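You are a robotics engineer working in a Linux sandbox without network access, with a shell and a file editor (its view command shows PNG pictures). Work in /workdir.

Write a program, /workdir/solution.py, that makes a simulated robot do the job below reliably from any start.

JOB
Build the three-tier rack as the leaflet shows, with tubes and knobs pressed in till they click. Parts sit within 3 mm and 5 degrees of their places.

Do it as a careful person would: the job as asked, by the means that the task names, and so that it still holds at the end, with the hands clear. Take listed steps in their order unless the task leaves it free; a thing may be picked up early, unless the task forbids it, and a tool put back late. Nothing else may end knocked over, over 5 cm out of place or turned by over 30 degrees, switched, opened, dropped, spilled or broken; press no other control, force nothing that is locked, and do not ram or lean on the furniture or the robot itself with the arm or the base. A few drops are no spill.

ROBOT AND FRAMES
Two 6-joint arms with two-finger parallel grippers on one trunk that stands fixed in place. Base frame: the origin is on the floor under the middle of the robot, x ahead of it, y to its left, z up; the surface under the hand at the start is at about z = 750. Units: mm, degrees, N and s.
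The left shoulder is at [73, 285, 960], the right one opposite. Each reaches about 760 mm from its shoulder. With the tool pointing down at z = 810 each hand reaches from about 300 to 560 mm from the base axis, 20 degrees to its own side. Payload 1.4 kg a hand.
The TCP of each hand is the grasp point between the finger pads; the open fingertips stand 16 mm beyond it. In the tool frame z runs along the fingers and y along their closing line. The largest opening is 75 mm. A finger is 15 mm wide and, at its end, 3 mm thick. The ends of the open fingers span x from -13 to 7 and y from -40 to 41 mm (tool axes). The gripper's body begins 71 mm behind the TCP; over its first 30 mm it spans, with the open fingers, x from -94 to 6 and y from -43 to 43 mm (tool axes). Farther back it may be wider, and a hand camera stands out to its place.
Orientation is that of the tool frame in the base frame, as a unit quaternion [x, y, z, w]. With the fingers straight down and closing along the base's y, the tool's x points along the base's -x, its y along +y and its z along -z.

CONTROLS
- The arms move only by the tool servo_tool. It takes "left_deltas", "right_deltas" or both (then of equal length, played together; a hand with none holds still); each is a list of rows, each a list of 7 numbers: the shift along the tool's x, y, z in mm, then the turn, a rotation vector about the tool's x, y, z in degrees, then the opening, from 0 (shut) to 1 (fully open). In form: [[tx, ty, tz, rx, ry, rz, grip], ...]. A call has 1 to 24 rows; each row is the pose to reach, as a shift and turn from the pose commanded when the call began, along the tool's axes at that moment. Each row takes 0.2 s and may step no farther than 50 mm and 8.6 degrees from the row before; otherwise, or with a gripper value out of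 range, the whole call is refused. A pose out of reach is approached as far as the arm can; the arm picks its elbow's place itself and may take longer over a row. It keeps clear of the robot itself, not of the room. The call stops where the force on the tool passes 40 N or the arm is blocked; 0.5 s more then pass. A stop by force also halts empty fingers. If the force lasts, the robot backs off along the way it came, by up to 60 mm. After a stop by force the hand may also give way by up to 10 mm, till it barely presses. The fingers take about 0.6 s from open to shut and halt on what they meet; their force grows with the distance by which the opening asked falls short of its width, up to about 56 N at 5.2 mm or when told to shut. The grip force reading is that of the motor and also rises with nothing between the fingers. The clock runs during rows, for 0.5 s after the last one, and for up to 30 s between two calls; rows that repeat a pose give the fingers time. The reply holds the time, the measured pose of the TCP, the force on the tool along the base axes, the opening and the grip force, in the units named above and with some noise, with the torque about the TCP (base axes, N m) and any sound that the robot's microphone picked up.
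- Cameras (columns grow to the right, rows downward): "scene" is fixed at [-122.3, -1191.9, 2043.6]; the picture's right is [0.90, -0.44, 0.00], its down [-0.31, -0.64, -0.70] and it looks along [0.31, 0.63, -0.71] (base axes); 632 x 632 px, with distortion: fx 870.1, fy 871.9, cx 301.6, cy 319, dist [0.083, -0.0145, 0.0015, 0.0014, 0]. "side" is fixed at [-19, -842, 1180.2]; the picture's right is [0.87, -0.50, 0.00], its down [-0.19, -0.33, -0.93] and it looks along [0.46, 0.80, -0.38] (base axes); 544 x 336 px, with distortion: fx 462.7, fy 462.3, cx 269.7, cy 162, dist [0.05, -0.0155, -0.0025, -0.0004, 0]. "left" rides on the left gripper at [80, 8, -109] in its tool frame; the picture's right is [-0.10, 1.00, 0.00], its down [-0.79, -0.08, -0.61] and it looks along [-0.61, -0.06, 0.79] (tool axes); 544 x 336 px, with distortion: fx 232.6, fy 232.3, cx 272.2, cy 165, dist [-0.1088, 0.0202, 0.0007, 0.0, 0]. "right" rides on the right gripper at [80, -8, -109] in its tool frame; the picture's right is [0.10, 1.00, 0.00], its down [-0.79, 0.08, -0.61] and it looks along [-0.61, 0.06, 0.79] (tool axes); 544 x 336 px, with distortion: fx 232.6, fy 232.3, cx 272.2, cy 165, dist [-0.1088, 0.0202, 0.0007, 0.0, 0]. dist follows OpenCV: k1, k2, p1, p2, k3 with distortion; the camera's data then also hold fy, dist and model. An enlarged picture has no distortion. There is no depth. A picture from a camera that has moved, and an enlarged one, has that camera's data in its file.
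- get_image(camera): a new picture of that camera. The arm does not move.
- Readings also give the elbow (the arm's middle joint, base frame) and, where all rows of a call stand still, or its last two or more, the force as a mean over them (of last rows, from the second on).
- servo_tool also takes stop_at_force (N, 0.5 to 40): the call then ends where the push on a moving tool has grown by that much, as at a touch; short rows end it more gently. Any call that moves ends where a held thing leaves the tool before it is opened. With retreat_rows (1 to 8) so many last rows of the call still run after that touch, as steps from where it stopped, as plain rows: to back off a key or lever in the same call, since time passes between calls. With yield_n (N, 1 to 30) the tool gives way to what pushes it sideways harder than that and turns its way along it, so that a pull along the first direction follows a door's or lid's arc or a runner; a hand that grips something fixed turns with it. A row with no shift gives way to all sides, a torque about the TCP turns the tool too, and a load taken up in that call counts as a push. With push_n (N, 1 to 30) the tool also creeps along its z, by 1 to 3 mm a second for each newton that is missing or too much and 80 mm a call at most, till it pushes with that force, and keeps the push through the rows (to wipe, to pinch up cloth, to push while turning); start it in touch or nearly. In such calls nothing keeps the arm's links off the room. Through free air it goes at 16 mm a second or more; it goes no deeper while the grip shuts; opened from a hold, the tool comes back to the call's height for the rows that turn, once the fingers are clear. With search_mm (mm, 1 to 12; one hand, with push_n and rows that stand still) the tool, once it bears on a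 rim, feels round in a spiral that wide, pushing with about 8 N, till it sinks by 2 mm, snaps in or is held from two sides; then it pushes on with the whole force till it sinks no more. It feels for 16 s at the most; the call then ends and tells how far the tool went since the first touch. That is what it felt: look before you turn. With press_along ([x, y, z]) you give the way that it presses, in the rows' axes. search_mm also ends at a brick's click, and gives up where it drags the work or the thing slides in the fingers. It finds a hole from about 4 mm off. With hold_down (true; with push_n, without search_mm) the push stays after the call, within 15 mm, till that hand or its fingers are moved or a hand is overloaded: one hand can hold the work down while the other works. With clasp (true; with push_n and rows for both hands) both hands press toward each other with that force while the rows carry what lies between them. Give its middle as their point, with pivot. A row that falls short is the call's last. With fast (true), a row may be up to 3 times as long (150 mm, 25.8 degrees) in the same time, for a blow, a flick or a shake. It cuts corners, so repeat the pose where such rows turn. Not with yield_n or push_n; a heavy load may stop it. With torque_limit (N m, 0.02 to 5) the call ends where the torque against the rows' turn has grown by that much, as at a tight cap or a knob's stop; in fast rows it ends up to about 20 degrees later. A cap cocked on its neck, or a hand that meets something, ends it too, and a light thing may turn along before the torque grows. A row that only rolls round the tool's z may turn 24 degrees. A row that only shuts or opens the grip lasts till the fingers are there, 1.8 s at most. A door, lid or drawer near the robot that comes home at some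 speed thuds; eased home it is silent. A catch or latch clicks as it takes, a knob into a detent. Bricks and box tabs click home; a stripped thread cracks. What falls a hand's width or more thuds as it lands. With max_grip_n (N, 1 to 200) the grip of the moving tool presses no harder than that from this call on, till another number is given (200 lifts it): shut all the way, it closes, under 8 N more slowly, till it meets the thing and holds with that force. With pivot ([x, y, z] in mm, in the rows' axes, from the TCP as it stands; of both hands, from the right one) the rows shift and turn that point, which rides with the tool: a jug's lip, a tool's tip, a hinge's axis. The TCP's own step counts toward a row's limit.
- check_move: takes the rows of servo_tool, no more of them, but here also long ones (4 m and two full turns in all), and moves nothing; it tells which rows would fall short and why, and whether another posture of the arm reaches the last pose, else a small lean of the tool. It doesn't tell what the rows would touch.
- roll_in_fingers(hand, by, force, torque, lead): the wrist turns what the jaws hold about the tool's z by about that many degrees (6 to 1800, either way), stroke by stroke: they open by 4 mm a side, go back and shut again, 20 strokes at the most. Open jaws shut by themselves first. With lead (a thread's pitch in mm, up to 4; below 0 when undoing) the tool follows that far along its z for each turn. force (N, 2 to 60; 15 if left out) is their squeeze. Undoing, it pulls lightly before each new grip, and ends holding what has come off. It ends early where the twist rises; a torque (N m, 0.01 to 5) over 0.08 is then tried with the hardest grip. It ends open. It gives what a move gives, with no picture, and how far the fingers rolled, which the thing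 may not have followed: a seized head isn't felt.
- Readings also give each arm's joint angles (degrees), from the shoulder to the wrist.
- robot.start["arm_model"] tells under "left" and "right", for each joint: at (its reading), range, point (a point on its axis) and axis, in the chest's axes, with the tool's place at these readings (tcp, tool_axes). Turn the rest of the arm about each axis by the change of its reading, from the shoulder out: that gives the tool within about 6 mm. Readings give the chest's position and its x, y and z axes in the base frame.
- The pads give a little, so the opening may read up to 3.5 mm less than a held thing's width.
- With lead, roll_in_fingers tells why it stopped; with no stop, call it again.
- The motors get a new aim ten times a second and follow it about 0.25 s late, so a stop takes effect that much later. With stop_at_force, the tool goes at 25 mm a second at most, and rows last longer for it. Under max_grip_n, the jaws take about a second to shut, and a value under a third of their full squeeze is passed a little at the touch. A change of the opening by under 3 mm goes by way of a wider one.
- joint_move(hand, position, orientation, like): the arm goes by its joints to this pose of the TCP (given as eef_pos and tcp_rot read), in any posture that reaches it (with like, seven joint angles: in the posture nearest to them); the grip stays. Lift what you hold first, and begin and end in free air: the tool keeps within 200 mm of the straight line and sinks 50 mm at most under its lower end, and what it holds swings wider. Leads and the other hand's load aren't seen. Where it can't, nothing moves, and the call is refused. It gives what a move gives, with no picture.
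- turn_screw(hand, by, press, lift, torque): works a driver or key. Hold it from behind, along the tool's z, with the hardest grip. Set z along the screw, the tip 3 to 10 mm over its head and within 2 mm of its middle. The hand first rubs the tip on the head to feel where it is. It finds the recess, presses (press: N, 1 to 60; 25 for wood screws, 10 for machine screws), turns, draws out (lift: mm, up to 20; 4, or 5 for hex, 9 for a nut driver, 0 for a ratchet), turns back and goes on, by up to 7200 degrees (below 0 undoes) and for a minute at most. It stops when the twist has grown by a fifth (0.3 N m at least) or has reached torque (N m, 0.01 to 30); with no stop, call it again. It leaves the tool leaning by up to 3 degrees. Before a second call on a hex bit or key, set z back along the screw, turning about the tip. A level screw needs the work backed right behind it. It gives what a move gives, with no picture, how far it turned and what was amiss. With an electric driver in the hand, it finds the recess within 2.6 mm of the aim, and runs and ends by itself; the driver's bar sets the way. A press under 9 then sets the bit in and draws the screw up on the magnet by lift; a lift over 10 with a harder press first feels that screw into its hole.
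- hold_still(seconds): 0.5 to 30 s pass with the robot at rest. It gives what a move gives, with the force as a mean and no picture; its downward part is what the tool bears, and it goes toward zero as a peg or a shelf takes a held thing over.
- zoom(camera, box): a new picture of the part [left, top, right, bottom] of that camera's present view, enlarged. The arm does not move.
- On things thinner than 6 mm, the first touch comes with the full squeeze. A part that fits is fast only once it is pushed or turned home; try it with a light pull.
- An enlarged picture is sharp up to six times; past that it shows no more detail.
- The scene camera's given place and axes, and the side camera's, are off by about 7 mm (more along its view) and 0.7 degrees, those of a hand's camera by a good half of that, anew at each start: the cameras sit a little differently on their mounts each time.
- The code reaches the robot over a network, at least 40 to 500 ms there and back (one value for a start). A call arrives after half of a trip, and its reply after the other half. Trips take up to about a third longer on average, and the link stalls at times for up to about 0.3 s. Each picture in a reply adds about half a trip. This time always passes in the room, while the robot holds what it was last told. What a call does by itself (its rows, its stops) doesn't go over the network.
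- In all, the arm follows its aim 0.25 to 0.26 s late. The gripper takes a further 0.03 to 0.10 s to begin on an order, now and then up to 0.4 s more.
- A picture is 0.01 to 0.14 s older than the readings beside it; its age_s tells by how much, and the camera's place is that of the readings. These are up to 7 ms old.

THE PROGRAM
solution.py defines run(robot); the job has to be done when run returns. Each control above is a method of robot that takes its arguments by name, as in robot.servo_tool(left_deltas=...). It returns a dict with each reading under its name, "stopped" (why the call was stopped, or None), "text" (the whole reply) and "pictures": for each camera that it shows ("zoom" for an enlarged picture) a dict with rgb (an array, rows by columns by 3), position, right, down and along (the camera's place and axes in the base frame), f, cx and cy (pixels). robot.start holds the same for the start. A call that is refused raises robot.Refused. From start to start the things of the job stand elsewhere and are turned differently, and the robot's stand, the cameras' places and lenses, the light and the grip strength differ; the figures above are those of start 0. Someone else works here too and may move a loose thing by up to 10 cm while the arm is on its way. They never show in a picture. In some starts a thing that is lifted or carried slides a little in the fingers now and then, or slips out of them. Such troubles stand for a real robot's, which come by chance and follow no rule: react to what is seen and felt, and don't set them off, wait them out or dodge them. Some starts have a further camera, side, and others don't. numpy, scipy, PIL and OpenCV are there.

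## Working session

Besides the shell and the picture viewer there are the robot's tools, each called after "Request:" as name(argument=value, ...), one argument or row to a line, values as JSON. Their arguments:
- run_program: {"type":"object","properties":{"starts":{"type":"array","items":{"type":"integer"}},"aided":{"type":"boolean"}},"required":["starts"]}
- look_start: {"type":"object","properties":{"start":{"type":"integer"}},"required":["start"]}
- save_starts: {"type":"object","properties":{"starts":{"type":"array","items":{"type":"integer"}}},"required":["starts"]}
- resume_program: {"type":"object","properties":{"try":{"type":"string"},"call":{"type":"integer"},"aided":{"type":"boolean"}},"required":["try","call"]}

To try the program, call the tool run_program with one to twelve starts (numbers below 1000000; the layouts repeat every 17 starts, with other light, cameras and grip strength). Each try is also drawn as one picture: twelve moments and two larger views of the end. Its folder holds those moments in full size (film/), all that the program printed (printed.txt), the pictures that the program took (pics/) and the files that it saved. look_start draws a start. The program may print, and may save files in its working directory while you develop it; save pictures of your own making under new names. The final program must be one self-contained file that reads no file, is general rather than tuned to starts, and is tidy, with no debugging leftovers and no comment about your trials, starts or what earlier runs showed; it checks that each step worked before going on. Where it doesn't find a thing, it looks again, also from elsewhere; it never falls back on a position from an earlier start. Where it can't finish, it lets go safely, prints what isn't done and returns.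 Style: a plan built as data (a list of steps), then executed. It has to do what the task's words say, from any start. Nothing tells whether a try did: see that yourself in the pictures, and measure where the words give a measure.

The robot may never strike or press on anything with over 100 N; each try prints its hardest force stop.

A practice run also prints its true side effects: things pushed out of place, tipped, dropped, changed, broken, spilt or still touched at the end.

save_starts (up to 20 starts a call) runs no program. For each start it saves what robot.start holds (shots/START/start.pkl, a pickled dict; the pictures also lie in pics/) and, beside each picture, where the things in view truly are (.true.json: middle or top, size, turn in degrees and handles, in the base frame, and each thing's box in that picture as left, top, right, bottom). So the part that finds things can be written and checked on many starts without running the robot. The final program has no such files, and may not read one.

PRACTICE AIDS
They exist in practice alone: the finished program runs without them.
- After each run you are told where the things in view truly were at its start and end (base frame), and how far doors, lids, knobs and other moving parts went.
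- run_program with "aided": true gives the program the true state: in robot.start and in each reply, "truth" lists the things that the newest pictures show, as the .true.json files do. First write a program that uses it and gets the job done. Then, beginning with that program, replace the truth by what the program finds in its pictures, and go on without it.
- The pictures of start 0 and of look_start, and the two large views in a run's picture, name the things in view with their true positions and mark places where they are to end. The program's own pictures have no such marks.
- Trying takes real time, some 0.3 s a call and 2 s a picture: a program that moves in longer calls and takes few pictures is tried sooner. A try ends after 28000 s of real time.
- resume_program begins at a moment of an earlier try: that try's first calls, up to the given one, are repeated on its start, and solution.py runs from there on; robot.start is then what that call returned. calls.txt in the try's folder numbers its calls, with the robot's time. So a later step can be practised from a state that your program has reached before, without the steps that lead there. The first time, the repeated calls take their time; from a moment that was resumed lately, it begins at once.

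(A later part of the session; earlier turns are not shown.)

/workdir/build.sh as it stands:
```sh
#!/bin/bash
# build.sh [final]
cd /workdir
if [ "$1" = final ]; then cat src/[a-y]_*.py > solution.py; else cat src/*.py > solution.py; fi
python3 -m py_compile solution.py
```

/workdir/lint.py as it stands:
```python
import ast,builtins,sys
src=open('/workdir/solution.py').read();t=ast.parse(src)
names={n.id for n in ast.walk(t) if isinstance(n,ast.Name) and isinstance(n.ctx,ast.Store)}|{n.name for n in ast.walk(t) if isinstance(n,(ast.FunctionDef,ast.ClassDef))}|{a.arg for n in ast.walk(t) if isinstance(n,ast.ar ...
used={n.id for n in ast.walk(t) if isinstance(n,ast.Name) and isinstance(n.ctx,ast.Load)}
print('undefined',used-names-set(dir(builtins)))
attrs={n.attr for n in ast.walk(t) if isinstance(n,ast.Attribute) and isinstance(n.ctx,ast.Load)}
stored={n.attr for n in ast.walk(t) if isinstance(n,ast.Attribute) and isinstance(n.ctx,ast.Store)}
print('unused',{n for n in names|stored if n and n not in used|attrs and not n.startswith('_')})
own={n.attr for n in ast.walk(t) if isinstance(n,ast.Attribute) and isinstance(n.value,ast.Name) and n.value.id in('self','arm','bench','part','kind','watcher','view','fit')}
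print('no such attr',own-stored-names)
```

```bash
cd /workdir; sed -n 1,150p src/c_shapes.py; cat src/d_vision.py
```

```text
# ---------------------------------------------------------------- shapes of the parts and of the gripper

class Solid:
    """A convex body, kept as corners, as points halfway between them and as a fixed number of bounding planes."""
    PLANES = 16

    def __init__(self, corners):
        self.corners = np.array(corners, float)
        planes = np.unique(ConvexHull(self.corners).equations.round(4), axis=0)
        self.planes = planes[np.arange(self.PLANES) % len(planes)]
        self.middle = self.corners.mean(0)
        self.radius = norm(self.corners - self.middle).max()
        self.skin = np.array([(a + b) / 2 for a, b in itertools.combinations_with_replacement(self.corners, 2)])


def box(*extents):
    return list(itertools.product(*extents))


def arc(radius, z, centre=(0, 0), count=12, start=0, sweep=360):
    a = np.linspace(start, start + sweep, count + 1) * RAD
    return np.c_[centre[0] + radius * np.cos(a), centre[1] + radius * np.sin(a), np.full(count + 1, float(z))]


def rounded_rectangle(half_x, half_y, radius, z):
    corners = [arc(radius, z, (sx * (half_x - radius), sy * (half_y - radius)), 4, 90 * i, 90)
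               for i, (sx, sy) in enumerate(((1, 1), (-1, 1), (-1, -1), (1, -1)))]
    return np.vstack(corners + [corners[0][:1]])


class Shape:
    """Sharp edges, round sides whose outline depends on the viewpoint, and solids that hide and collide."""

    def __init__(self, spacing):
        self.spacing = spacing
        self.points, self.tangents = np.zeros((0, 3)), np.zeros((0, 3))
        self.sides, self.solids = [], []

    def line(self, corners, spacing=None):
        corners = np.array(corners, float)
        legs = np.diff(corners, axis=0)
        ends = np.r_[0, np.cumsum(norm(legs))]
        count = max(1, round(ends[-1] / (spacing or self.spacing)))
        along = (np.arange(count) + 0.5) * ends[-1] / count
        leg = np.searchsorted(ends, along) - 1
        tangents = legs[leg] / norm(legs[leg])[:, None]
        self.points = np.vstack([self.points, corners[leg] + tangents * (along - ends[leg])[:, None]])
        self.tangents = np.vstack([self.tangents, tangents])

    def circle(self, radius, z, centre=(0, 0), count=20):
        ring = arc(radius, z, centre, count)[:-1]
        self.points = np.vstack([self.points, ring])
        self.tangents = np.vstack([self.tangents, np.cross(UP, ring - [*centre, z]) / radius])

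    def round_side(self, centre, low, high, count, quadrant=None):
        """low and high are (radius, z); with a quadrant it is only the rounded corner of a box."""
        self.sides.append((np.array(centre, float), low, high, count, quadrant))
        if quadrant is None:
            self.solid(np.vstack([arc(*low, centre)[:-1], arc(*high, centre)[:-1]]))

    def solid(self, corners):
        self.solids.append(Solid(corners))

    def walls(self, half_x, half_y, thickness, bottom, top):
        for s in (1, -1):
            self.solid(box((s * (half_x - thickness), s * half_x), (3.5 - half_y, half_y - 3.5), (bottom, top)))
            self.solid(box((3.5 - half_x, half_x - 3.5), (s * (half_y - thickness), s * half_y), (bottom, top)))
        self.solid(box((2 - half_x, half_x - 2), (2 - half_y, half_y - 2), (bottom, bottom + 3)))

    def edges(self, eye):
        """Points on all edges as they run for this eye, hidden or not, and their tangents."""
        points, tangents = [self.points], [self.tangents]
        for centre, (r0, z0), (r1, z1), count, quadrant in self.sides:
            towards = eye[:2] - centre
            cosine = (r0 + (r1 - r0) * (eye[2] - z0) / (z1 - z0)) / norm(towards)
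            for sign in (1, -1) if abs(cosine) < 1 else ():
                a = math.atan2(towards[1], towards[0]) + sign * math.acos(cosine)
                out = np.array([math.cos(a), math.sin(a)])
                if quadrant is None or (out * quadrant).min() > 0:
                    start, run = np.r_[centre + r0 * out, z0], np.r_[(r1 - r0) * out, z1 - z0]
                    points.append(start + np.outer((np.arange(count) + 0.5) / count, run))
                    tangents.append(np.tile(run / norm(run), (count, 1)))
        return np.vstack(points), np.vstack(tangents)

    def finish(self):
        """Derive the corners, some points inside (for colour) and a cloud of points all over (for collisions)."""
        self.corners = np.vstack([solid.corners for solid in self.solids])
        self.middle = (self.corners.min(0) + self.corners.max(0)) / 2
        self.radius = norm(self.corners - self.middle).max()
        self.bounds = Solid(box(*zip(self.corners.min(0), self.corners.max(0))))
        cloud, chance = [self.corners], np.random.default_rng(0)
        for solid in self.solids:
            count = round(ConvexHull(solid.corners).area / 120) + 1
            cloud.append(chance.dirichlet(np.full(len(solid.corners), 0.15), count) @ solid.corners)
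        inside = self.middle + 0.85 * (np.vstack(cloud[1:]) - self.middle)
        self.inside = inside[np.linspace(0, len(inside) - 1, 30).astype(int)]
        cloud = np.vstack(cloud + [self.points])
        self.cloud = cloud[np.unique(np.round(cloud / 5), axis=0, return_index=True)[1]]
        return self


POSTS = [(85.5 * sx, 39.0 * sy) for sx in (1, -1) for sy in (1, -1)]
TRAY_HEIGHT, FOOT_HEIGHT, TUBE_LENGTH, PIN_LENGTH, STUB_LENGTH = 38.0, 8.0, 75.0, 12.0, 14.0


def tray_shape(feet):
    """The origin is level with the tops of the posts; x is the long way."""
    shape = Shape(4)
    shape.line(rounded_rectangle(74.8, 54.8, 6.3, -0.45))
    shape.line(rounded_rectangle(72.2, 52.2, 3.7, -0.45))
    shape.line(rounded_rectangle(74.8, 54.8, 6.3, -36.7))
    shape.walls(74.8, 54.8, 2.6, -TRAY_HEIGHT, -0.45)
    for post in POSTS:
        shape.round_side(post, (11.5, -TRAY_HEIGHT), (11.5, 0), 8)
        shape.circle(11.5, 0, post, 24)
        shape.circle(11.5, -TRAY_HEIGHT, post, 16)
        shape.circle(6.5, 0, post, 16)
        if feet:
            shape.round_side(post, (10, -TRAY_HEIGHT - FOOT_HEIGHT), (10, -TRAY_HEIGHT), 1)
        sx, sy = np.sign(post)
        for x in (2.7 * sx, 5.3 * sx):
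            shape.line([(x, 47.2 * sy, -32), (x, 47.2 * sy, -5.4)])
        shape.solid(box((2.7 * sx, 5.3 * sx), (47.2 * sy, 52.2 * sy), (-TRAY_HEIGHT, -3.4)))
    return shape.finish()


def stub(shape):
    shape.round_side((0, 0), (4.9, 1 - STUB_LENGTH), (4.9, 0), 6)
    shape.circle(4.9, 1 - STUB_LENGTH, count=16)


def tube_shape():
    """The origin is where the white body meets the stub below it."""
    shape = Shape(3)
    stub(shape)
    shape.round_side((0, 0), (7, 0), (7, TUBE_LENGTH), 24)
    shape.circle(7, 0, count=24)
    shape.circle(7, TUBE_LENGTH, count=24)
    shape.round_side((0, 0), (4, TUBE_LENGTH), (4, TUBE_LENGTH + 9.8), 4)
    shape.round_side((0, 0), (4, TUBE_LENGTH + 9.8), (2.4, TUBE_LENGTH + PIN_LENGTH), 1)
    shape.circle(2.4, TUBE_LENGTH + PIN_LENGTH, count=8)
    return shape.finish()


def knob_shape():
    """The origin is where the head meets the stub below it."""
    shape = Shape(2)
    stub(shape)
    shape.round_side((0, 0), (9, 0), (9, 13.7), 8)
    shape.round_side((0, 0), (9, 13.7), (6.1, 18), 3)
# ---------------------------------------------------------------- seeing

class Node:
    """A pose relative to a parent (None is the base frame), with its uncertainty.

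    drift is the uncertainty added before each look, for what may have happened since the last one.
    """

    def __init__(self, pose, cov, drift=0.0, parent=None):
        self.pose, self.cov, self.drift, self.parent = pose, cov, drift, parent

    def world(self):
        return self.parent.world() @ self.pose if self.parent else self.pose

    def lineage(self):
        return [self] + (self.parent.lineage() if self.parent else [])


def snapshot(nodes):
    return [(node, node.pose, node.cov) for node in nodes]


def restore(states):
    for node, pose, cov in states:
        node.pose, node.cov = pose, cov


def sigmoid(x):
    return 0.5 + 0.5 * np.tanh(x / 2)


class Lens:
    def __init__(self, picture):
        self.size = np.array(picture["rgb"].shape[1::-1])
        self.focal = np.array([picture["f"], picture.get("fy", picture["f"])], np.float32)
        self.centre = np.array([picture["cx"], picture["cy"]], np.float32)
        self.distortion = picture.get("dist")

    def pixels(self, points):
        """Where points given in the camera's frame appear."""
        xy = points[..., :2] / np.maximum(points[..., 2:], 1)
        if self.distortion is not None:
            k1, k2, p1, p2 = (float(k) for k in self.distortion[:4])
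            x, y = xy[..., 0], xy[..., 1]
            r2 = np.minimum(x * x + y * y, 3)
            gain = 1 + r2 * (k1 + k2 * r2) + 2 * (p1 * y + p2 * x)
            xy = np.stack([x * gain + p2 * r2, y * gain + p1 * r2], -1)
        return xy * self.focal + self.centre

    def covers(self, pixels, border=3):
        return ((pixels > border) & (pixels < self.size - 1 - border)).all(-1)


class View:
    """A picture with the hand that took it, the camera's place on that hand and the grippers in sight."""

    def __init__(self, picture, hand, mount, grippers=(), balance=None):
        self.lens, self.hand, self.mount, self.grippers = Lens(picture), hand, mount, list(grippers)
        self.image = cv2.GaussianBlur(picture["rgb"].astype(np.float32), (0, 0), 0.7)
        self.light = self.image.mean(2)
        self.ambient = cv2.GaussianBlur(self.light, (0, 0), 6) + 20
        logs = np.log(self.image + 6)
        tint = logs[..., ::2] - logs[..., 1:2]
        self.cast, self.grey = balance or self.table_look(tint)
        self.tint, self.contours = tint - self.cast, None

    def table_look(self, tint):
        """The colour cast and the table's lightness: most of the bright and pale pixels belong to the grey table."""
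        pale = tint[::3, ::3][self.light[::3, ::3] > np.median(self.light)]
        counts, a, b = np.histogram2d(*pale.T, bins=40, range=[(-0.3, 0.3)] * 2)
        i, j = np.unravel_index(cv2.GaussianBlur(counts, (0, 0), 2).argmax(), counts.shape)
        cast = np.array([a[i:i + 2].mean(), b[j:j + 2].mean()], np.float32)
        grey = self.light[(norm(tint - cast) < 0.1) & (self.light > 0.3 * np.percentile(self.light, 98))]
        return cast, np.percentile(grey if len(grey) > 500 else self.light, 65)

    def kept(self):
        """Make it stay as it is when the hand moves on."""
        self.hand, self.contours = Node(self.hand.pose, self.hand.cov), None
        return self

    def pose(self):
        return self.hand.pose @ self.mount

    def project(self, points):
        return self.lens.pixels(apply(inv(self.pose()), points))

    def likeness(self, colour):
        """For each pixel, from 0 to 1, how much it looks like this colour."""
        match = sigmoid(6 * (1 - norm((self.tint - np.float32(colour.tint)) / np.float32(colour.leeway))))
        shade = self.light / self.grey
        return match * sigmoid((shade - colour.shade[0]) / 0.05) * sigmoid((colour.shade[1] - shade) / 0.05)

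    def slopes(self, pixels, normals, reach):
        """Edge contrast along each normal, in whole pixels from -reach to reach."""
        steps = np.arange(-reach - 0.5, reach + 1, dtype=np.float32)[None, :, None]
        line = (pixels[:, None] + steps * normals[:, None]).astype(np.float32)
        across = (normals[:, None, ::-1] * [1.2, -1.2]).astype(np.float32)
        colours = sum(sample(self.image, line + k * across) for k in (-1, 0, 1)) / 3
        change = np.diff(colours, axis=1)
        shade = change.mean(2)
        tint = change - shade[..., None]
        return np.sqrt(shade ** 2 + 3 * (tint ** 2).sum(2)) / sample(self.ambient, line[:, 1:])

    def contour_maps(self):
        """For eight directions, how near each pixel is to an edge with that normal."""
        if self.contours is None:
            dx, dy = (cv2.Sobel(self.image, -1, *order) / (8 * self.ambient[..., None]) for order in ((1, 0), (0, 1)))
            slopes = []
            for k in range(8):
                change = dx * math.cos(k * math.pi / 8) + dy * math.sin(k * math.pi / 8)
                shade = change.mean(2)
                slopes.append(np.sqrt(shade ** 2 + 3 * ((change - shade[..., None]) ** 2).sum(2)))
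            knee = max(0.025, 3 * float(np.median(slopes[0])))
            clean = [np.maximum(slopes[k] - 1.3 * slopes[k - 4], 0) for k in range(8)]
            self.contours = np.array([cv2.GaussianBlur(cv2.dilate(s / (s + knee), np.ones((3, 3))), (0, 0), 1)
                                      for s in clean])
        return self.contours

    def clear_of(self, solids):
        """1 for the pixels that show none of these solids, else 0."""
        mask = np.ones(self.light.shape, np.uint8)
        for solid, pose in solids:
            corners = apply(inv(self.pose()) @ pose, solid.corners)
            outline = np.linspace(corners[:, None], corners[None], 5).reshape(-1, 3)
            outline = outline[outline[:, 2] > 0.45 * norm(outline)]
            if len(outline) > 2:
                cv2.fillConvexPoly(mask, cv2.convexHull(self.lens.pixels(outline).astype(np.int32)), 0)
        return cv2.erode(mask, np.ones((5, 5))).astype(np.float32)


def sample(image, pixels):
    return cv2.remap(image, pixels[..., 0], pixels[..., 1], cv2.INTER_LINEAR, borderMode=cv2.BORDER_REPLICATE)


def hidden(points, eye, solids, slack=0.35):
    """Which points have one of the solids between them and the eye."""
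    result = np.zeros(len(points), bool)
    rays = eye - points
    for solid, pose in solids:
        towards = apply(pose, solid.middle) - points
        share = np.clip((towards * rays).sum(1) / (rays * rays).sum(1), 0, 1)
        near = np.flatnonzero((norm(towards - share[:, None] * rays) < solid.radius + 1) & ~result)
        if len(near):
            planes = solid.planes @ inv(pose)
            height = points[near] @ planes[:, :3].T + planes[:, 3] + slack
            rate = rays[near] @ planes[:, :3].T + 1e-9
            cut = -height / rate
            result[near] = np.where(rate > 0, cut, 1).min(1) > np.where(rate < 0, cut, 0).max(1)
    return result


def solids_of(parts):
    return [(solid, pose) for part in parts for pose in [part.world()] for solid in part.shape.solids]


def outline(shape, pose, eye):
    """The edge points that a shape doesn't hide itself, their tangents and their weights; creases often don't show."""
    points, tangents = shape.edges(apply(inv(pose), eye))
    world = apply(pose, points)
    beyond = world + 2.5 * (world - eye) / norm(world - eye)[:, None]
    covered, crease = np.split(hidden(np.vstack([world, beyond]), eye, [(solid, pose) for solid in shape.solids]), 2)
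    return points[~covered], tangents[~covered], np.where(crease, 0.3, 1.0)[~covered]


class Trace:
    """The edges of one part in one view: where they should be, and the contrast around them."""

    def __init__(self, view, part, others):
        self.view, self.part = view, part
        pose, eye = part.world(), view.pose()[:3, 3]
        points, tangents, weights = outline(part.shape, pose, eye)
        world = apply(pose, points)
        keep = np.flatnonzero(world[:, 2] > part.sunk_to)
        self.whole = len(keep)
        keep = keep[view.lens.covers(view.project(world[keep]))]
        keep = keep[~hidden(world[keep], eye, others)]
        keep = keep[~hidden(world[keep], eye, view.grippers, -1.0)]
        self.points, self.tangents, self.weights = points[keep], tangents[keep], weights[keep]

    def linearise(self, nodes):
        """Find the pixels, the normals and how far the edges move along them as each node is nudged."""
        view, pose = self.view, self.part.world()
        world = apply(pose, self.points)
        self.pixels = view.project(world)
        motion = np.stack([view.project(world + 0.1 * axis) - self.pixels for axis in np.eye(3)], 1) / 0.1
        run = np.einsum("ni,nij->nj", self.tangents @ pose[:3, :3].T, motion)
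        self.normals = run[:, ::-1] * [-1, 1] / (norm(run)[:, None] + 1e-9)
        pull = np.einsum("nij,nj->ni", motion, self.normals)
        self.scale = float(np.median(norm(pull)))
        self.worth = self.weights * min(1, 50 / self.weights.sum())
        self.rows = np.zeros((len(world), 6 * len(nodes)))
        for node, sign in [(node, 1) for node in self.part.lineage()] + [(view.hand, -1)]:
            axes = node.parent.world()[:3, :3] if node.parent else np.eye(3)
            turn = np.cross(world - node.world()[:3, 3], pull) * RAD
            at = 6 * nodes.index(node)
            self.rows[:, at:at + 6] += sign * np.hstack([pull @ axes, turn @ axes])

    def measure(self, reach):
        """Note the strongest few edges along each normal."""
        self.reach = reach
        slope = self.view.slopes(self.pixels, self.normals, reach)
        knee = max(0.012, 2.5 * float(np.percentile(slope, 35)))
        before, here, after = slope[:, :-2], slope[:, 1:-1], slope[:, 2:]
        peak = (here >= before) & (here > after)
        self.profile = np.where(peak, here ** 2 / (here ** 2 + knee ** 2), 0)
        places = np.arange(1 - reach, reach) + 0.5 * (before - after) / np.where(peak, before - 2 * here + after, -1e9)
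        pull = self.profile * here ** 0.25
        strongest = np.argsort(-pull)[:, :7]
        self.places, self.strength, self.pull = (np.take_along_axis(a, strongest, 1) for a in (places, self.profile, pull))

    def match(self, expected, window):
        """The most likely edge near the expected place of each point: (place, strength)."""
        best = (self.pull * np.exp(-0.5 * ((self.places - expected[..., None]) / window) ** 2)).argmax(-1)
        rows = np.arange(len(self.points))
        return self.places[rows, best], self.strength[rows, best]

    def window(self, mm):
        return max(mm * self.scale, 0.6 + 0.5 * mm)

    def agreement(self, expected):
        """The share of the outline that lies on edges running its way, with all directions counting alike."""
        window = self.window(0.6)
        places, strength = self.match(expected, window / 2)
        pixels = self.pixels + self.normals * expected[:, None]
        across = self.view.slopes(pixels, self.normals, 2).max(1)
        along = self.view.slopes(pixels, self.normals[:, ::-1] * [1, -1], 1).mean(1)
        found = (np.abs(places - expected) < window) & (strength > 0.4) & (across > 2.5 * along)
        direction = np.rint(np.arctan2(*self.normals.T) * 4 / math.pi).astype(int) % 4
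        weights = self.weights / (np.bincount(direction, self.weights)[direction] + 6)
        return float(weights @ found / weights.sum())


def best_shift(traces, sigma, rank):
    """The shift of the whole outline that puts most of it on edges (or the runner-up, by rank)."""
    reach = traces[0].reach
    every = max(1, sum(len(t.points) for t in traces) // 160)
    normals = np.vstack([t.normals[::every] for t in traces]).astype(np.float32)
    blur = max(1.0, 0.7 * traces[0].scale)
    strength = np.vstack([(t.profile * t.weights[:, None])[::every] for t in traces])
    strength = cv2.GaussianBlur(strength, (int(3 * blur) * 2 + 1, 1), blur)
    steps = np.arange(2 - reach, reach - 1, max(1.0, 0.5 * blur), dtype=np.float32)
    shifts = np.stack(np.meshgrid(steps, steps), -1).reshape(-1, 2)
    shifts = shifts[norm(shifts) < reach - 2]
    columns = np.rint(shifts @ normals.T).astype(int) + reach - 1
    score = strength[np.arange(len(normals)), columns].mean(1) * (1 - 0.03 * (norm(shifts) / sigma) ** 2)
    for _ in range(rank):
        score[norm(shifts - shifts[score.argmax()]) < 4 * blur] = -np.inf
    return shifts[score.argmax()]


class Fit:
    """Moves parts, what carries them and the cameras' hands till the outlines lie on the pictures' edges."""
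    PASSES = (((3.0, 2.2), 1, 2), ((1.6, 1.1, 0.7), 40, 4), ((0.7, 0.5), 1, 3))    # windows, starts, rounds

    def __init__(self, views, parts, scenery=(), rank=0):
        self.views, self.parts, self.scenery = views, parts, [*parts, *(p for p in scenery if p not in parts)]
        self.nodes = list(dict.fromkeys([n for p in parts for n in p.lineage()] + [v.hand for v in views]))
        self.before, self.chance = snapshot(self.nodes), np.random.default_rng(0)
        self.prior = block_diag(*(node.cov + node.drift for node in self.nodes))
        self.information = np.linalg.inv(self.prior)
        self.trace()
        self.search(rank)
        for windows, starts, rounds in self.PASSES:
            for _ in range(rounds):
                if self.refine(windows, starts) < 0.3 * windows[-1]:
                    break
        self.shares = {trace: trace.agreement(trace.rows @ self.step) for trace in self.traces}
        for i, node in enumerate(self.nodes):
            node.cov = self.posterior[6 * i:6 * i + 6, 6 * i:6 * i + 6]

    def trace(self):
        traces = [Trace(view, part, solids_of(p for p in self.scenery if p is not part))
                  for view in self.views for part in self.parts]
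        self.traces = [trace for trace in traces if len(trace.points) >= 8]
        for trace in self.traces:
            trace.linearise(self.nodes)

    def moved(self):
        return np.concatenate([offset(node.pose, pose) for node, pose, _ in self.before])

    def solve(self, findings, moved, starts=1):
        """Least-squares steps and their covariances for findings (trace, places, weights) with a row for each start."""
        hessian, gradient = np.tile(self.information, (starts, 1, 1)), np.tile(-self.information @ moved, (starts, 1))
        for trace, places, weights in findings:
            weights = np.atleast_2d(weights * trace.worth / max(0.5, 0.35 * trace.scale) ** 2)
            hessian += (trace.rows.T * weights[:, None]) @ trace.rows
            gradient += (weights * places) @ trace.rows
        cov = np.linalg.inv(hessian)
        return np.einsum("sij,sj->si", cov, gradient), cov

    def take(self, step):
        for node, change in zip(self.nodes, step.reshape(-1, 6)):
            node.pose = nudge(node.pose, change)

    def search(self, rank):
        """Slide each rigid group of outlines over its picture, as far as its uncertainty allows."""
        groups, findings = {}, []
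        for trace in self.traces:
            groups.setdefault((trace.view, trace.part.lineage()[-1]), []).append(trace)
        for traces in groups.values():
            sigma = max(np.percentile(np.sqrt(((t.rows @ self.prior) * t.rows).sum(1)), 80) for t in traces)
            for trace in traces:
                trace.measure(int(np.clip(3 * sigma, 4, 80)) + 2)
            shift = best_shift(traces, sigma, rank)
            findings += [(t, t.normals @ shift, 0.03) for t in traces]
        self.take(self.solve(findings, self.moved())[0][0])

    def refine(self, windows, starts):
        """Draw the outlines to the edges within ever narrower windows, and keep the best of several scattered starts.

        Gives how far they moved.
        """
        self.trace()
        moved = self.moved()
        scatter = np.linalg.cholesky(self.solve([(t, 0, 0.0006) for t in self.traces], moved)[1][0])
        steps = self.chance.normal(size=(starts, len(moved))) @ scatter.T * np.linspace(0, 1.5, starts)[:, None]
        for trace in self.traces:
            trace.measure(int(2.5 * trace.window(windows[0] + 2 * (starts > 1))) + 3)
        for mm in np.repeat(windows, 2):
            findings = []
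            for trace in self.traces:
                expected, window = steps @ trace.rows.T, trace.window(mm)
                places, strength = trace.match(expected, window)
                findings.append((trace, places, strength / (1 + ((places - expected) / window) ** 2 / 2) ** 2))
            steps, cov = self.solve(findings, moved, starts)
        doubt = (((moved + steps) @ self.information) * (moved + steps)).sum(1)
        best = np.argmax(sum(weights @ trace.worth for trace, _, weights in findings) - 0.25 * doubt)
        self.step, self.posterior = steps[best], cov[best]
        self.take(self.step)
        return max([np.abs(trace.rows @ self.step).mean() / trace.scale for trace in self.traces], default=0.0)

    def quality(self, *parts):
        """How well the outlines of these parts agree with the pictures, from 0 to 1."""
        traces = [trace for trace in self.traces if trace.part in parts]
        return sum(self.shares[t] * len(t.points) for t in traces) / (4 + sum(len(t.points) for t in traces))

    def shown(self, part):
        """The share of a part's outline that the best of the pictures shows."""
        return max([len(t.points) / t.whole for t in self.traces if t.part is part], default=0.0)

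    def surprise(self):
        """By how many standard deviations the node that moved most did so."""
        moved = self.moved()
        return math.sqrt((moved * (self.information @ moved)).reshape(-1, 6).sum(1).max())


def colour_share(view, part):
    """How much of the part's area in the picture has the part's colour."""
    points = apply(part.world(), part.shape.inside)
    pixels = view.project(points)
    seen = view.lens.covers(pixels) & (points[:, 2] > part.sunk_to) & ~hidden(points, view.pose()[:3, 3], view.grippers, -1)
    if seen.sum() < 4:
        return 0.0
    return float(sample(view.likeness(part.kind.colour), pixels[seen][None].astype(np.float32)).mean())


def sightings(view, kind, postures, places, count):
    """The best matches (score, pose) for a kind of part, tried in each posture at each place (x, y, z)."""
    shape, camera = kind.shape, view.pose()
    clear = view.clear_of(view.grippers)
    colour, contours = view.likeness(kind.colour) * clear, view.contour_maps()
    to_camera = camera[:3, :3].astype(np.float32)

    def spots(places, points):
        local = ((places - camera[:3, 3]) @ to_camera).astype(np.float32)[:, None] + (points @ to_camera).astype(np.float32)
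        pixels = view.lens.pixels(local)
        x, y = np.clip(np.rint(pixels), 0, view.lens.size - 1).astype(int).transpose(2, 0, 1)
        return y, x, clear[y, x] * view.lens.covers(pixels)

    def colour_score(places, posture):
        y, x, seen = spots(places, apply(posture, shape.inside))
        return (colour[y, x] * seen).sum(1) / np.maximum(seen.sum(1), 0.7 * len(shape.inside))

    places = places[spots(places, apply(postures[0], shape.middle)[None])[2][:, 0] > 0]
    likely = np.max([colour_score(places, p) for p in postures[::max(1, len(postures) // 3)]], 0)
    order = np.argsort(-likely)[:kind.shortlist]
    places = places[order[likely[order] > 0.25]]
    scores = np.zeros((len(places), len(postures)))
    tiles = np.unique(places[:, :2] // 120, axis=0, return_inverse=True)[1]
    for tile, (k, posture) in itertools.product(np.unique(tiles), enumerate(postures)):
        here = places[tiles == tile]
        pose = move(*here.mean(0)) @ posture
        points, tangents, weights = (a[::max(1, len(a) // 120)] for a in outline(shape, pose, camera[:3, 3]))
        run = view.project(apply(pose, points + tangents)) - view.project(apply(pose, points))
        bins = np.rint(np.arctan2(run[:, 0], -run[:, 1]) * 8 / math.pi).astype(int) % 8
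        y, x, seen = spots(here, apply(posture, points))
        edges = (contours[bins, y, x] * seen) @ weights / np.maximum(seen @ weights, 0.7 * weights.sum())
        scores[tiles == tile, k] = edges * np.sqrt(colour_score(here, posture))
    found = []
    while len(found) < count and len(places) and scores.max() > 0.1:
        i, k = np.unravel_index(scores.argmax(), scores.shape)
        found.append((scores[i, k], move(*places[i]) @ postures[k]))
        close = norm(places - places[i]) < max(16, 0.3 * shape.radius)
        alike = [norm(offset(posture, postures[k])[3:]) < 25 for posture in postures]
        scores[np.ix_(close, alike)] = 0
    return found
```

```bash
cd /workdir; ./build.sh final; python3 lint.py; wc -l solution.py; awk 'length>130' solution.py | wc -l; grep -n "open(\|pickle\|truth" solution.py; cp -r src src_026
```

```text
undefined set()
unused {'lay_ready', 'fill_seat', 'found_rack', 'clear_site'}
no such attr set()
2480 solution.py
0
```

Request:
run_program(
  starts=[85,87,88,89,91,93],
)

```text
start 85: the program ran to its end; ended at 1167 s after 828 calls; force stops 0; side effects: none; picture: runs/026_start85/film.png
truly, at the start (base frame, mm): green bottom tray middle [500.0, -52.0, 773.0], turned -179.0 degrees; pink middle tray middle [564.0, 156.0, 777.0], turned -84.0 degrees; cream top tray middle [400.0, 215.0, 777.0], turned -90.0 degrees; hanging cup middle [353.0, 70.0, 774.0], turned -169.0 degrees; hanging cup middle [313.0, -79.0, 774.0], turned 114.0 degrees; tray divider middle [345.0, -280.0, 781.0], turned -90.0 degrees; tray divider middle [345.0, -350.0, 781.0], turned -90.0 degrees; tray divider middle [345.0, -420.0, 781.0], turned -90.0 degrees; rack tube middle [560.0, -266.0, 808.0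], turned 90.0 degrees; rack tube middle [560.0, -322.0, 808.0], turned 90.0 degrees; rack tube middle [560.0, -378.0, 808.0], turned 90.0 degrees; rack tube middle [560.0, -434.0, 808.0], turned 90.0 degrees; rack tube middle [505.0, -266.0, 808.0], turned 90.0 degrees; rack tube middle [505.0, -322.0, 808.0], turned 90.0 degrees; rack tube middle [505.0, -378.0, 808.0], turned 90.0 degrees; rack tube middle [505.0, -434.0, 808.0], turned 90.0 degrees
truly, at the end (base frame, mm): green bottom tray middle [342.0, -17.0, 773.0], turned 150.0 degrees; pink middle tray middle [341.0, -18.0, 890.0], turned -30.0 degrees; cream top tray middle [341.0, -18.0, 1003.0], turned -30.0 degrees; hanging cup middle [261.0, 28.0, 1000.0], turned -30.0 degrees; hanging cup middle [420.0, -64.0, 1000.0], turned 150.0 degrees; tray divider middle [341.0, -17.0, 1011.0], turned -31.0 degrees; tray divider middle [342.0, -17.0, 785.0], turned -30.0 degrees; tray divider middle [341.0, -17.0, 898.0], turned -30.0 degrees; rack tube middle [287.0, 59.0, 833.0], turned 140.0 degrees; rack tube middle [248.0, -8.0, 833.0], turned 140.0 degrees; rack tube middle [287.0, 59.0, 946.0], turned 140.0 degrees; rack tube middle [248.0, -8.0, 946.0], turned 161.0 degrees; rack tube middle [435.0, -27.0, 833.0], turned 120.0 degrees; rack tube middle [396.0, -94.0, 833.0], turned 120.0 degrees; rack tube middle [435.0, -27.0, 946.0], turned 121.0 degrees; rack tube middle [395.0, -94.0, 946.0], turned 141.0 degrees
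Starting over: the divider is not between the fingers
The rack is built.

start 87: the program ran to its end; ended at 1329 s after 970 calls; force stops 0; side effects: none; picture: runs/026_start87/film.png
truly, at the start (base frame, mm): green bottom tray middle [492.0, 184.0, 773.0], turned -14.0 degrees; pink middle tray middle [625.0, 447.0, 775.0], turned -176.0 degrees; cream top tray middle [400.0, 415.0, 777.0], turned -90.0 degrees; hanging cup middle [296.0, 278.0, 779.0], turned 107.0 degrees; hanging cup middle [281.0, 546.0, 779.0], turned 2.0 degrees; tray divider middle [334.0, -86.0, 781.0], turned -88.0 degrees; tray divider middle [336.0, -156.0, 781.0], turned -88.0 degrees; tray divider middle [339.0, -226.0, 781.0], turned -88.0 degrees; rack tube middle [548.0, -64.0, 808.0], turned 92.0 degrees; rack tube middle [550.0, -120.0, 808.0], turned 92.0 degrees; rack tube middle [552.0, -176.0, 808.0], turned 92.0 degrees; rack tube middle [554.0, -232.0, 808.0], turned 92.0 degrees; rack tube middle [493.0, -66.0, 808.0], turned 92.0 degrees; rack tube middle [495.0, -122.0, 808.0], turned 92.0 degrees; rack tube middle [497.0, -178.0, 808.0], turned 92.0 degrees; rack tube middle [499.0, -234.0, 808.0], turned 92.0 degrees
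truly, at the end (base frame, mm): green bottom tray middle [327.0, 86.0, 773.0], turned -31.0 degrees; pink middle tray middle [327.0, 87.0, 890.0], turned 149.0 degrees; cream top tray middle [326.0, 87.0, 1003.0], turned 149.0 degrees; hanging cup middle [405.0, 39.0, 1000.0], turned 149.0 degrees; hanging cup middle [248.0, 135.0, 1000.0], turned -31.0 degrees; tray divider middle [326.0, 86.0, 785.0], turned -31.0 degrees; tray divider middle [327.0, 87.0, 898.0], turned -31.0 degrees; tray divider middle [326.0, 86.0, 1011.0], turned -31.0 degrees; rack tube middle [381.0, 9.0, 833.0], turned 122.0 degrees; rack tube middle [234.0, 97.0, 833.0], turned 123.0 degrees; rack tube middle [273.0, 164.0, 946.0], turned 161.0 degrees; rack tube middle [233.0, 97.0, 946.0], turned -178.0 degrees; rack tube middle [420.0, 76.0, 833.0], turned 122.0 degrees; rack tube middle [274.0, 164.0, 833.0], turned 162.0 degrees; rack tube middle [420.0, 77.0, 946.0], turned 122.0 degrees; rack tube middle [380.0, 10.0, 946.0], turned 122.0 degrees
The rack is built.

start 88: the program ran to its end; ended at 1104 s after 868 calls; force stops 0; side effects: none; picture: runs/026_start88/film.png
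truly, at the start (base frame, mm): green bottom tray middle [400.0, -97.0, 773.0], turned -80.0 degrees; pink middle tray middle [546.0, 224.0, 777.0], turned -94.0 degrees; cream top tray middle [406.0, 235.0, 777.0], turned -94.0 degrees; hanging cup middle [306.0, 216.0, 782.0], turned -6.0 degrees; hanging cup middle [464.0, 61.0, 774.0], turned 147.0 degrees; tray divider middle [345.0, -280.0, 781.0], turned -90.0 degrees; tray divider middle [345.0, -350.0, 781.0], turned -90.0 degrees; tray divider middle [345.0, -420.0, 781.0], turned -90.0 degrees; rack tube middle [560.0, -266.0, 808.0], turned 90.0 degrees; rack tube middle [560.0, -322.0, 808.0], turned 90.0 degrees; rack tube middle [560.0, -378.0, 808.0], turned 90.0 degrees; rack tube middle [560.0, -434.0, 808.0], turned 90.0 degrees; rack tube middle [505.0, -266.0, 808.0], turned 90.0 degrees; rack tube middle [505.0, -322.0, 808.0], turned 90.0 degrees; rack tube middle [505.0, -378.0, 808.0], turned 90.0 degrees; rack tube middle [505.0, -434.0, 808.0], turned 90.0 degrees
truly, at the end (base frame, mm): green bottom tray middle [340.0, -8.0, 773.0], turned -45.0 degrees; pink middle tray middle [339.0, -7.0, 890.0], turned -45.0 degrees; cream top tray middle [339.0, -7.0, 1003.0], turned -45.0 degrees; hanging cup middle [274.0, 58.0, 1000.0], turned -45.0 degrees; hanging cup middle [404.0, -72.0, 1000.0], turned 135.0 degrees; tray divider middle [339.0, -7.0, 1011.0], turned -45.0 degrees; tray divider middle [340.0, -7.0, 785.0], turned -45.0 degrees; tray divider middle [339.0, -7.0, 898.0], turned -45.0 degrees; rack tube middle [428.0, -41.0, 833.0], turned 125.0 degrees; rack tube middle [373.0, -96.0, 833.0], turned 125.0 degrees; rack tube middle [427.0, -40.0, 946.0], turned 125.0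 degrees; rack tube middle [372.0, -95.0, 946.0], turned 145.0 degrees; rack tube middle [307.0, 80.0, 833.0], turned 144.0 degrees; rack tube middle [252.0, 25.0, 833.0], turned 144.0 degrees; rack tube middle [306.0, 81.0, 946.0], turned 166.0 degrees; rack tube middle [251.0, 25.0, 946.0], turned 166.0 degrees
The rack is built.

start 89: the program ran to its end; ended at 3190 s after 2143 calls; force stops 0; side effects: none; picture: runs/026_start89/film.png
truly, at the start (base frame, mm): green bottom tray middle [504.0, -7.0, 773.0], turned -71.0 degrees; pink middle tray middle [590.0, 317.0, 777.0], turned -6.0 degrees; cream top tray middle [400.0, 265.0, 777.0], turned -90.0 degrees; hanging cup middle [356.0, 41.0, 774.0], turned 42.0 degrees; hanging cup middle [248.0, 165.0, 780.0], turned 61.0 degrees; tray divider middle [345.0, -230.0, 781.0], turned -90.0 degrees; tray divider middle [345.0, -300.0, 781.0], turned -90.0 degrees; tray divider middle [345.0, -370.0, 781.0], turned -90.0 degrees; rack tube middle [560.0, -216.0, 808.0], turned 90.0 degrees; rack tube middle [560.0, -272.0, 808.0], turned 90.0 degrees; rack tube middle [560.0, -328.0, 808.0], turned 90.0 degrees; rack tube middle [560.0, -384.0, 808.0], turned 90.0 degrees; rack tube middle [505.0, -216.0, 808.0], turned 90.0 degrees; rack tube middle [505.0, -272.0, 808.0], turned 90.0 degrees; rack tube middle [505.0, -328.0, 808.0], turned 90.0 degrees; rack tube middle [505.0, -384.0, 808.0], turned 90.0 degrees
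truly, at the end (base frame, mm): green bottom tray middle [437.0, -69.0, 773.0], turned -72.0 degrees; pink middle tray middle [437.0, -68.0, 890.0], turned -72.0 degrees; cream top tray middle [436.0, -68.0, 1003.0], turned -72.0 degrees; hanging cup middle [320.0, -131.0, 774.0], turned 120.0 degrees; hanging cup middle [597.0, 42.0, 774.0], turned -31.0 degrees; tray divider middle [436.0, -68.0, 785.0], turned -72.0 degrees; tray divider middle [436.0, -68.0, 1011.0], turned -72.0 degrees; tray divider middle [437.0, -69.0, 898.0], turned -72.0 degrees; rack tube middle [448.0, 25.0, 833.0], turned 97.0 degrees; rack tube middle [374.0, 1.0, 833.0], turned 118.0 degrees; rack tube middle [447.0, 25.0, 946.0], turned 118.0 degrees; rack tube middle [373.0, 1.0, 946.0], turned 118.0 degrees; rack tube middle [500.0, -138.0, 833.0], turned 78.0 degrees; rack tube middle [426.0, -162.0, 833.0], turned 78.0 degrees; rack tube middle [500.0, -137.0, 946.0], turned 98.0 degrees; rack tube middle [426.0, -161.0, 946.0], turned 78.0 degrees
Starting over: the cup is not between the fingers
Starting over: the divider and its seat are not both to be seen
Starting over: the left arm cannot follow
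Starting over: the cream tray and its seat are not both to be seen
Starting over: the cream tray and its seat are not both to be seen
Starting over: the cream tray and its seat are not both to be seen
Starting over: the cream tray and its seat are not both to be seen
Starting over: the cream tray and its seat are not both to be seen
Starting over: there is no way to take a knob to its place
Starting over: the knob and its seat are not both to be seen
Starting over: something holds the right hand back
Starting over: no knob is to be seen
Starting over: no knob is to be seen
Starting over: no knob is to be seen
Starting over: there is no way to take a knob to its place
Starting over: there is no way to take a knob to its place
Starting over: there is no way to take a knob to its place
Starting over: there is no way to take a knob to its place
Giving up: the knob did not get to its place
Not in place: knob (tier 3), cup (tier 3), cup (tier 3)

start 91: the program ran to its end; ended at 1371 s after 1018 calls; force stops 0; side effects: none; picture: runs/026_start91/film.png
truly, at the start (base frame, mm): green bottom tray middle [483.0, 63.0, 773.0], turned 139.0 degrees; pink middle tray middle [547.0, 381.0, 777.0], turned -93.0 degrees; cream top tray middle [337.0, 318.0, 777.0], turned -19.0 degrees; hanging cup middle [392.0, 479.0, 782.0], turned -1.0 degrees; hanging cup middle [516.0, 218.0, 774.0], turned 131.0 degrees; tray divider middle [345.0, -130.0, 781.0], turned -90.0 degrees; tray divider middle [345.0, -200.0, 781.0], turned -90.0 degrees; tray divider middle [345.0, -270.0, 781.0], turned -90.0 degrees; rack tube middle [560.0, -116.0, 808.0], turned 90.0 degrees; rack tube middle [560.0, -172.0, 808.0], turned 90.0 degrees; rack tube middle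 [560.0, -228.0, 808.0], turned 90.0 degrees; rack tube middle [560.0, -284.0, 808.0], turned 90.0 degrees; rack tube middle [505.0, -116.0, 808.0], turned 90.0 degrees; rack tube middle [505.0, -172.0, 808.0], turned 90.0 degrees; rack tube middle [505.0, -228.0, 808.0], turned 90.0 degrees; rack tube middle [505.0, -284.0, 808.0], turned 90.0 degrees
truly, at the end (base frame, mm): green bottom tray middle [330.0, 32.0, 773.0], turned 150.0 degrees; pink middle tray middle [330.0, 32.0, 890.0], turned 150.0 degrees; cream top tray middle [329.0, 32.0, 1003.0], turned -30.0 degrees; hanging cup middle [249.0, 77.0, 1000.0], turned -30.0 degrees; hanging cup middle [409.0, -14.0, 1000.0], turned 150.0 degrees; tray divider middle [330.0, 33.0, 785.0], turned 150.0 degrees; tray divider middle [329.0, 32.0, 898.0], turned -30.0 degrees; tray divider middle [329.0, 33.0, 1011.0], turned -30.0 degrees; rack tube middle [385.0, -45.0, 833.0], turned 112.0 degrees; rack tube middle [237.0, 40.0, 833.0], turned 140.0 degrees; rack tube middle [275.0, 108.0, 946.0], turned 160.0 degrees; rack tube middle [236.0, 40.0, 946.0], turned 160.0 degrees; rack tube middle [424.0, 23.0, 833.0], turned 119.0 degrees; rack tube middle [275.0, 108.0, 833.0], turned 139.0 degrees; rack tube middle [423.0, 23.0, 946.0], turned 139.0 degrees; rack tube middle [384.0, -45.0, 946.0], turned 120.0 degrees
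Starting over: the divider is not between the fingers
Starting over: the divider is not between the fingers
The rack is built.

start 93: the program ran to its end; ended at 1128 s after 890 calls; force stops 0; side effects: none; picture: runs/026_start93/film.png
truly, at the start (base frame, mm): green bottom tray middle [445.0, 33.0, 773.0], turned 0.0 degrees; pink middle tray middle [508.0, 288.0, 777.0], turned -93.0 degrees; cream top tray middle [368.0, 296.0, 777.0], turned -93.0 degrees; hanging cup middle [235.0, 164.0, 778.0], turned -78.0 degrees; hanging cup middle [292.0, 93.0, 774.0], turned 82.0 degrees; tray divider middle [288.0, -182.0, 781.0], turned -90.0 degrees; tray divider middle [288.0, -252.0, 781.0], turned -90.0 degrees; tray divider middle [288.0, -322.0, 781.0], turned -90.0 degrees; rack tube middle [503.0, -168.0, 808.0], turned 90.0 degrees; rack tube middle [503.0, -224.0, 808.0], turned 90.0 degrees; rack tube middle [503.0, -280.0, 808.0], turned 90.0 degrees; rack tube middle [503.0, -336.0, 808.0], turned 90.0 degrees; rack tube middle [448.0, -168.0, 808.0], turned 90.0 degrees; rack tube middle [448.0, -224.0, 808.0], turned 90.0 degrees; rack tube middle [448.0, -280.0, 808.0], turned 90.0 degrees; rack tube middle [448.0, -336.0, 808.0], turned 90.0 degrees
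truly, at the end (base frame, mm): green bottom tray middle [351.0, 11.0, 773.0], turned -44.0 degrees; pink middle tray middle [351.0, 11.0, 890.0], turned 137.0 degrees; cream top tray middle [351.0, 11.0, 1003.0], turned 137.0 degrees; hanging cup middle [284.0, 74.0, 1000.0], turned -43.0 degrees; hanging cup middle [418.0, -52.0, 1000.0], turned 137.0 degrees; tray divider middle [350.0, 11.0, 785.0], turned -44.0 degrees; tray divider middle [351.0, 10.0, 898.0], turned -44.0 degrees; tray divider middle [351.0, 11.0, 1011.0], turned -43.0 degrees; rack tube middle [439.0, -21.0, 833.0], turned 113.0 degrees; rack tube middle [385.0, -77.0, 833.0], turned 119.0 degrees; rack tube middle [439.0, -20.0, 946.0], turned 126.0 degrees; rack tube middle [386.0, -76.0, 946.0], turned 127.0 degrees; rack tube middle [316.0, 98.0, 833.0], turned 126.0 degrees; rack tube middle [262.0, 42.0, 833.0], turned 125.0 degrees; rack tube middle [315.0, 98.0, 946.0], turned 146.0 degrees; rack tube middle [262.0, 41.0, 946.0], turned 147.0 degrees
Starting over: something holds the right hand back
The rack is built.
```

View /workdir/runs/026_start89/film.png

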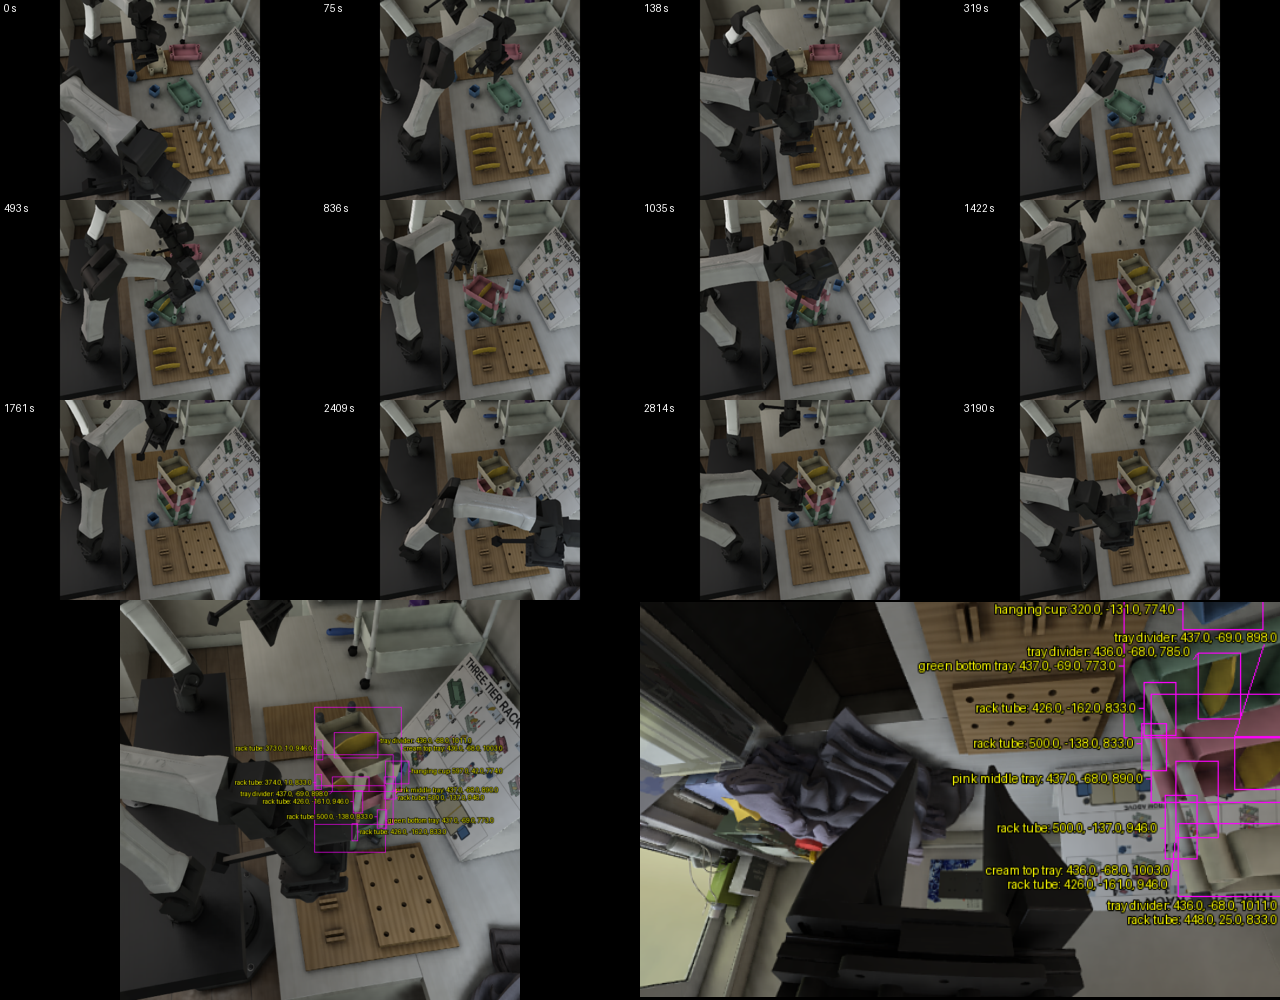

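```bash
cd /workdir; ls runs/026_start89 runs/026_start89/film; ls runs/026_start89/pics | wc -l; head -5 runs/026_start89/calls.txt | cut -c1-200; du -sh runs; df -h /workdir | tail -1
```

```text
runs/026_start89:
calls.txt
film
film.png
pics
printed.txt
solution.py

runs/026_start89/film:
00_0s.png
01_75s.png
02_138s.png
03_319s.png
04_493s.png
05_836s.png
06_1035s.png
07_1422s.png
08_1761s.png
09_2409s.png
10_2814s.png
11_3190s.png
2518
1 0.1 s get_image
2 0.5 s get_image
3 1.5 s joint_move
4 3.6 s servo_tool
5 3.8 s get_image
9.8G	runs
/dev/vda        252G   12G   70G  14% /
```

```bash
cd /workdir/runs/026_start89; python3 - <<'EOF'
import cv2,numpy as np
ims=[cv2.resize(cv2.imread(f'film/{n}.png'),(420,420)) for n in ('03_319s','04_493s','05_836s','06_1035s','07_1422s','08_1761s')]
cv2.imwrite('/tmp/w/a.png',(255*(np.vstack([np.hstack(ims[:3]),np.hstack(ims[3:])])/255)**.7).astype(np.uint8))
EOF
awk '$2>300 && $2<470' calls.txt | awk '{printf "%s:%s:%s ",$1,$2,substr($4,1,1)}'; echo; ls pics | sed -n 1,8p
```

```text
178:302.3:s 179:303.6:s 180:303.8:z 181:305.9:s 182:307.8:s 183:307.9:z 184:309.5:s 185:310.8:s 186:312.1:s 187:314.4:s 188:314.5:z 189:319.1:s 190:319.2:z 191:321.5:s 192:322.4:s 193:323.4:s 194:324.3:s 195:325.1:s 196:327.2:s 197:328.5:s 198:329.6:s 199:331.9:s 200:332.1:z 201:338.1:s 202:339.4:s 203:339.6:z 204:341.6:s 205:343.5:s 206:343.7:z 207:345.2:s 208:346.4:s 209:347.7:s 210:350.0:s 211:350.2:z 212:353.3:s 213:355.9:s 214:356.1:z 215:356.3:z 216:361.0:g 217:362.1:z 218:364.4:s 219:366.2:s 220:366.4:z 221:366.6:z 222:367.8:s 223:369.6:s 224:369.8:z 225:370.1:z 226:371.5:s 227:373.2:s 228:373.4:z 229:373.7:z 230:376.1:s 231:376.2:z 232:376.5:z 233:379.1:s 234:379.3:z 235:379.6:z 236:381.1:s 237:382.4:s 238:384.3:s 239:384.5:z 240:384.8:z 241:387.8:s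 242:389.9:s 243:390.1:z 244:392.2:s 245:394.1:s 246:394.3:z 247:395.7:s 248:397.0:s 249:398.3:s 250:400.6:s 251:400.8:z 252:403.2:s 253:405.2:s 254:405.4:z 255:405.7:z 256:406.8:s 257:408.7:s 258:408.9:z 259:409.2:z 260:410.5:s 261:412.4:s 262:412.6:z 263:412.9:z 264:414.8:s 265:415.0:z 266:415.3:z 267:417.0:s 268:418.7:s 269:420.0:s 270:421.2:s 271:422.5:s 272:424.4:s 273:424.6:z 274:424.9:z 275:427.5:s 276:428.6:s 277:428.8:z 278:430.8:s 279:432.7:s 280:433.6:s 281:434.5:s 282:434.7:z 283:436.1:s 284:437.4:s 285:438.7:s 286:441.0:s 287:441.2:z 288:444.2:s 289:449.6:s 290:452.3:s 291:452.5:z 292:452.8:z 293:453.9:s 294:455.8:s 295:456.0:z 296:456.3:z 297:457.6:s 298:459.5:s 299:459.7:z 300:459.9:z 301:461.9:s 302:462.1:z 303:462.4:z 304:464.1:s 305:465.8:s 306:467.1:s 307:468.3:s 308:469.6:s 
000_left.json
000_left.png
000_right.json
000_right.png
000_scene.json
000_scene.png
000_side.json
000_side.png
```

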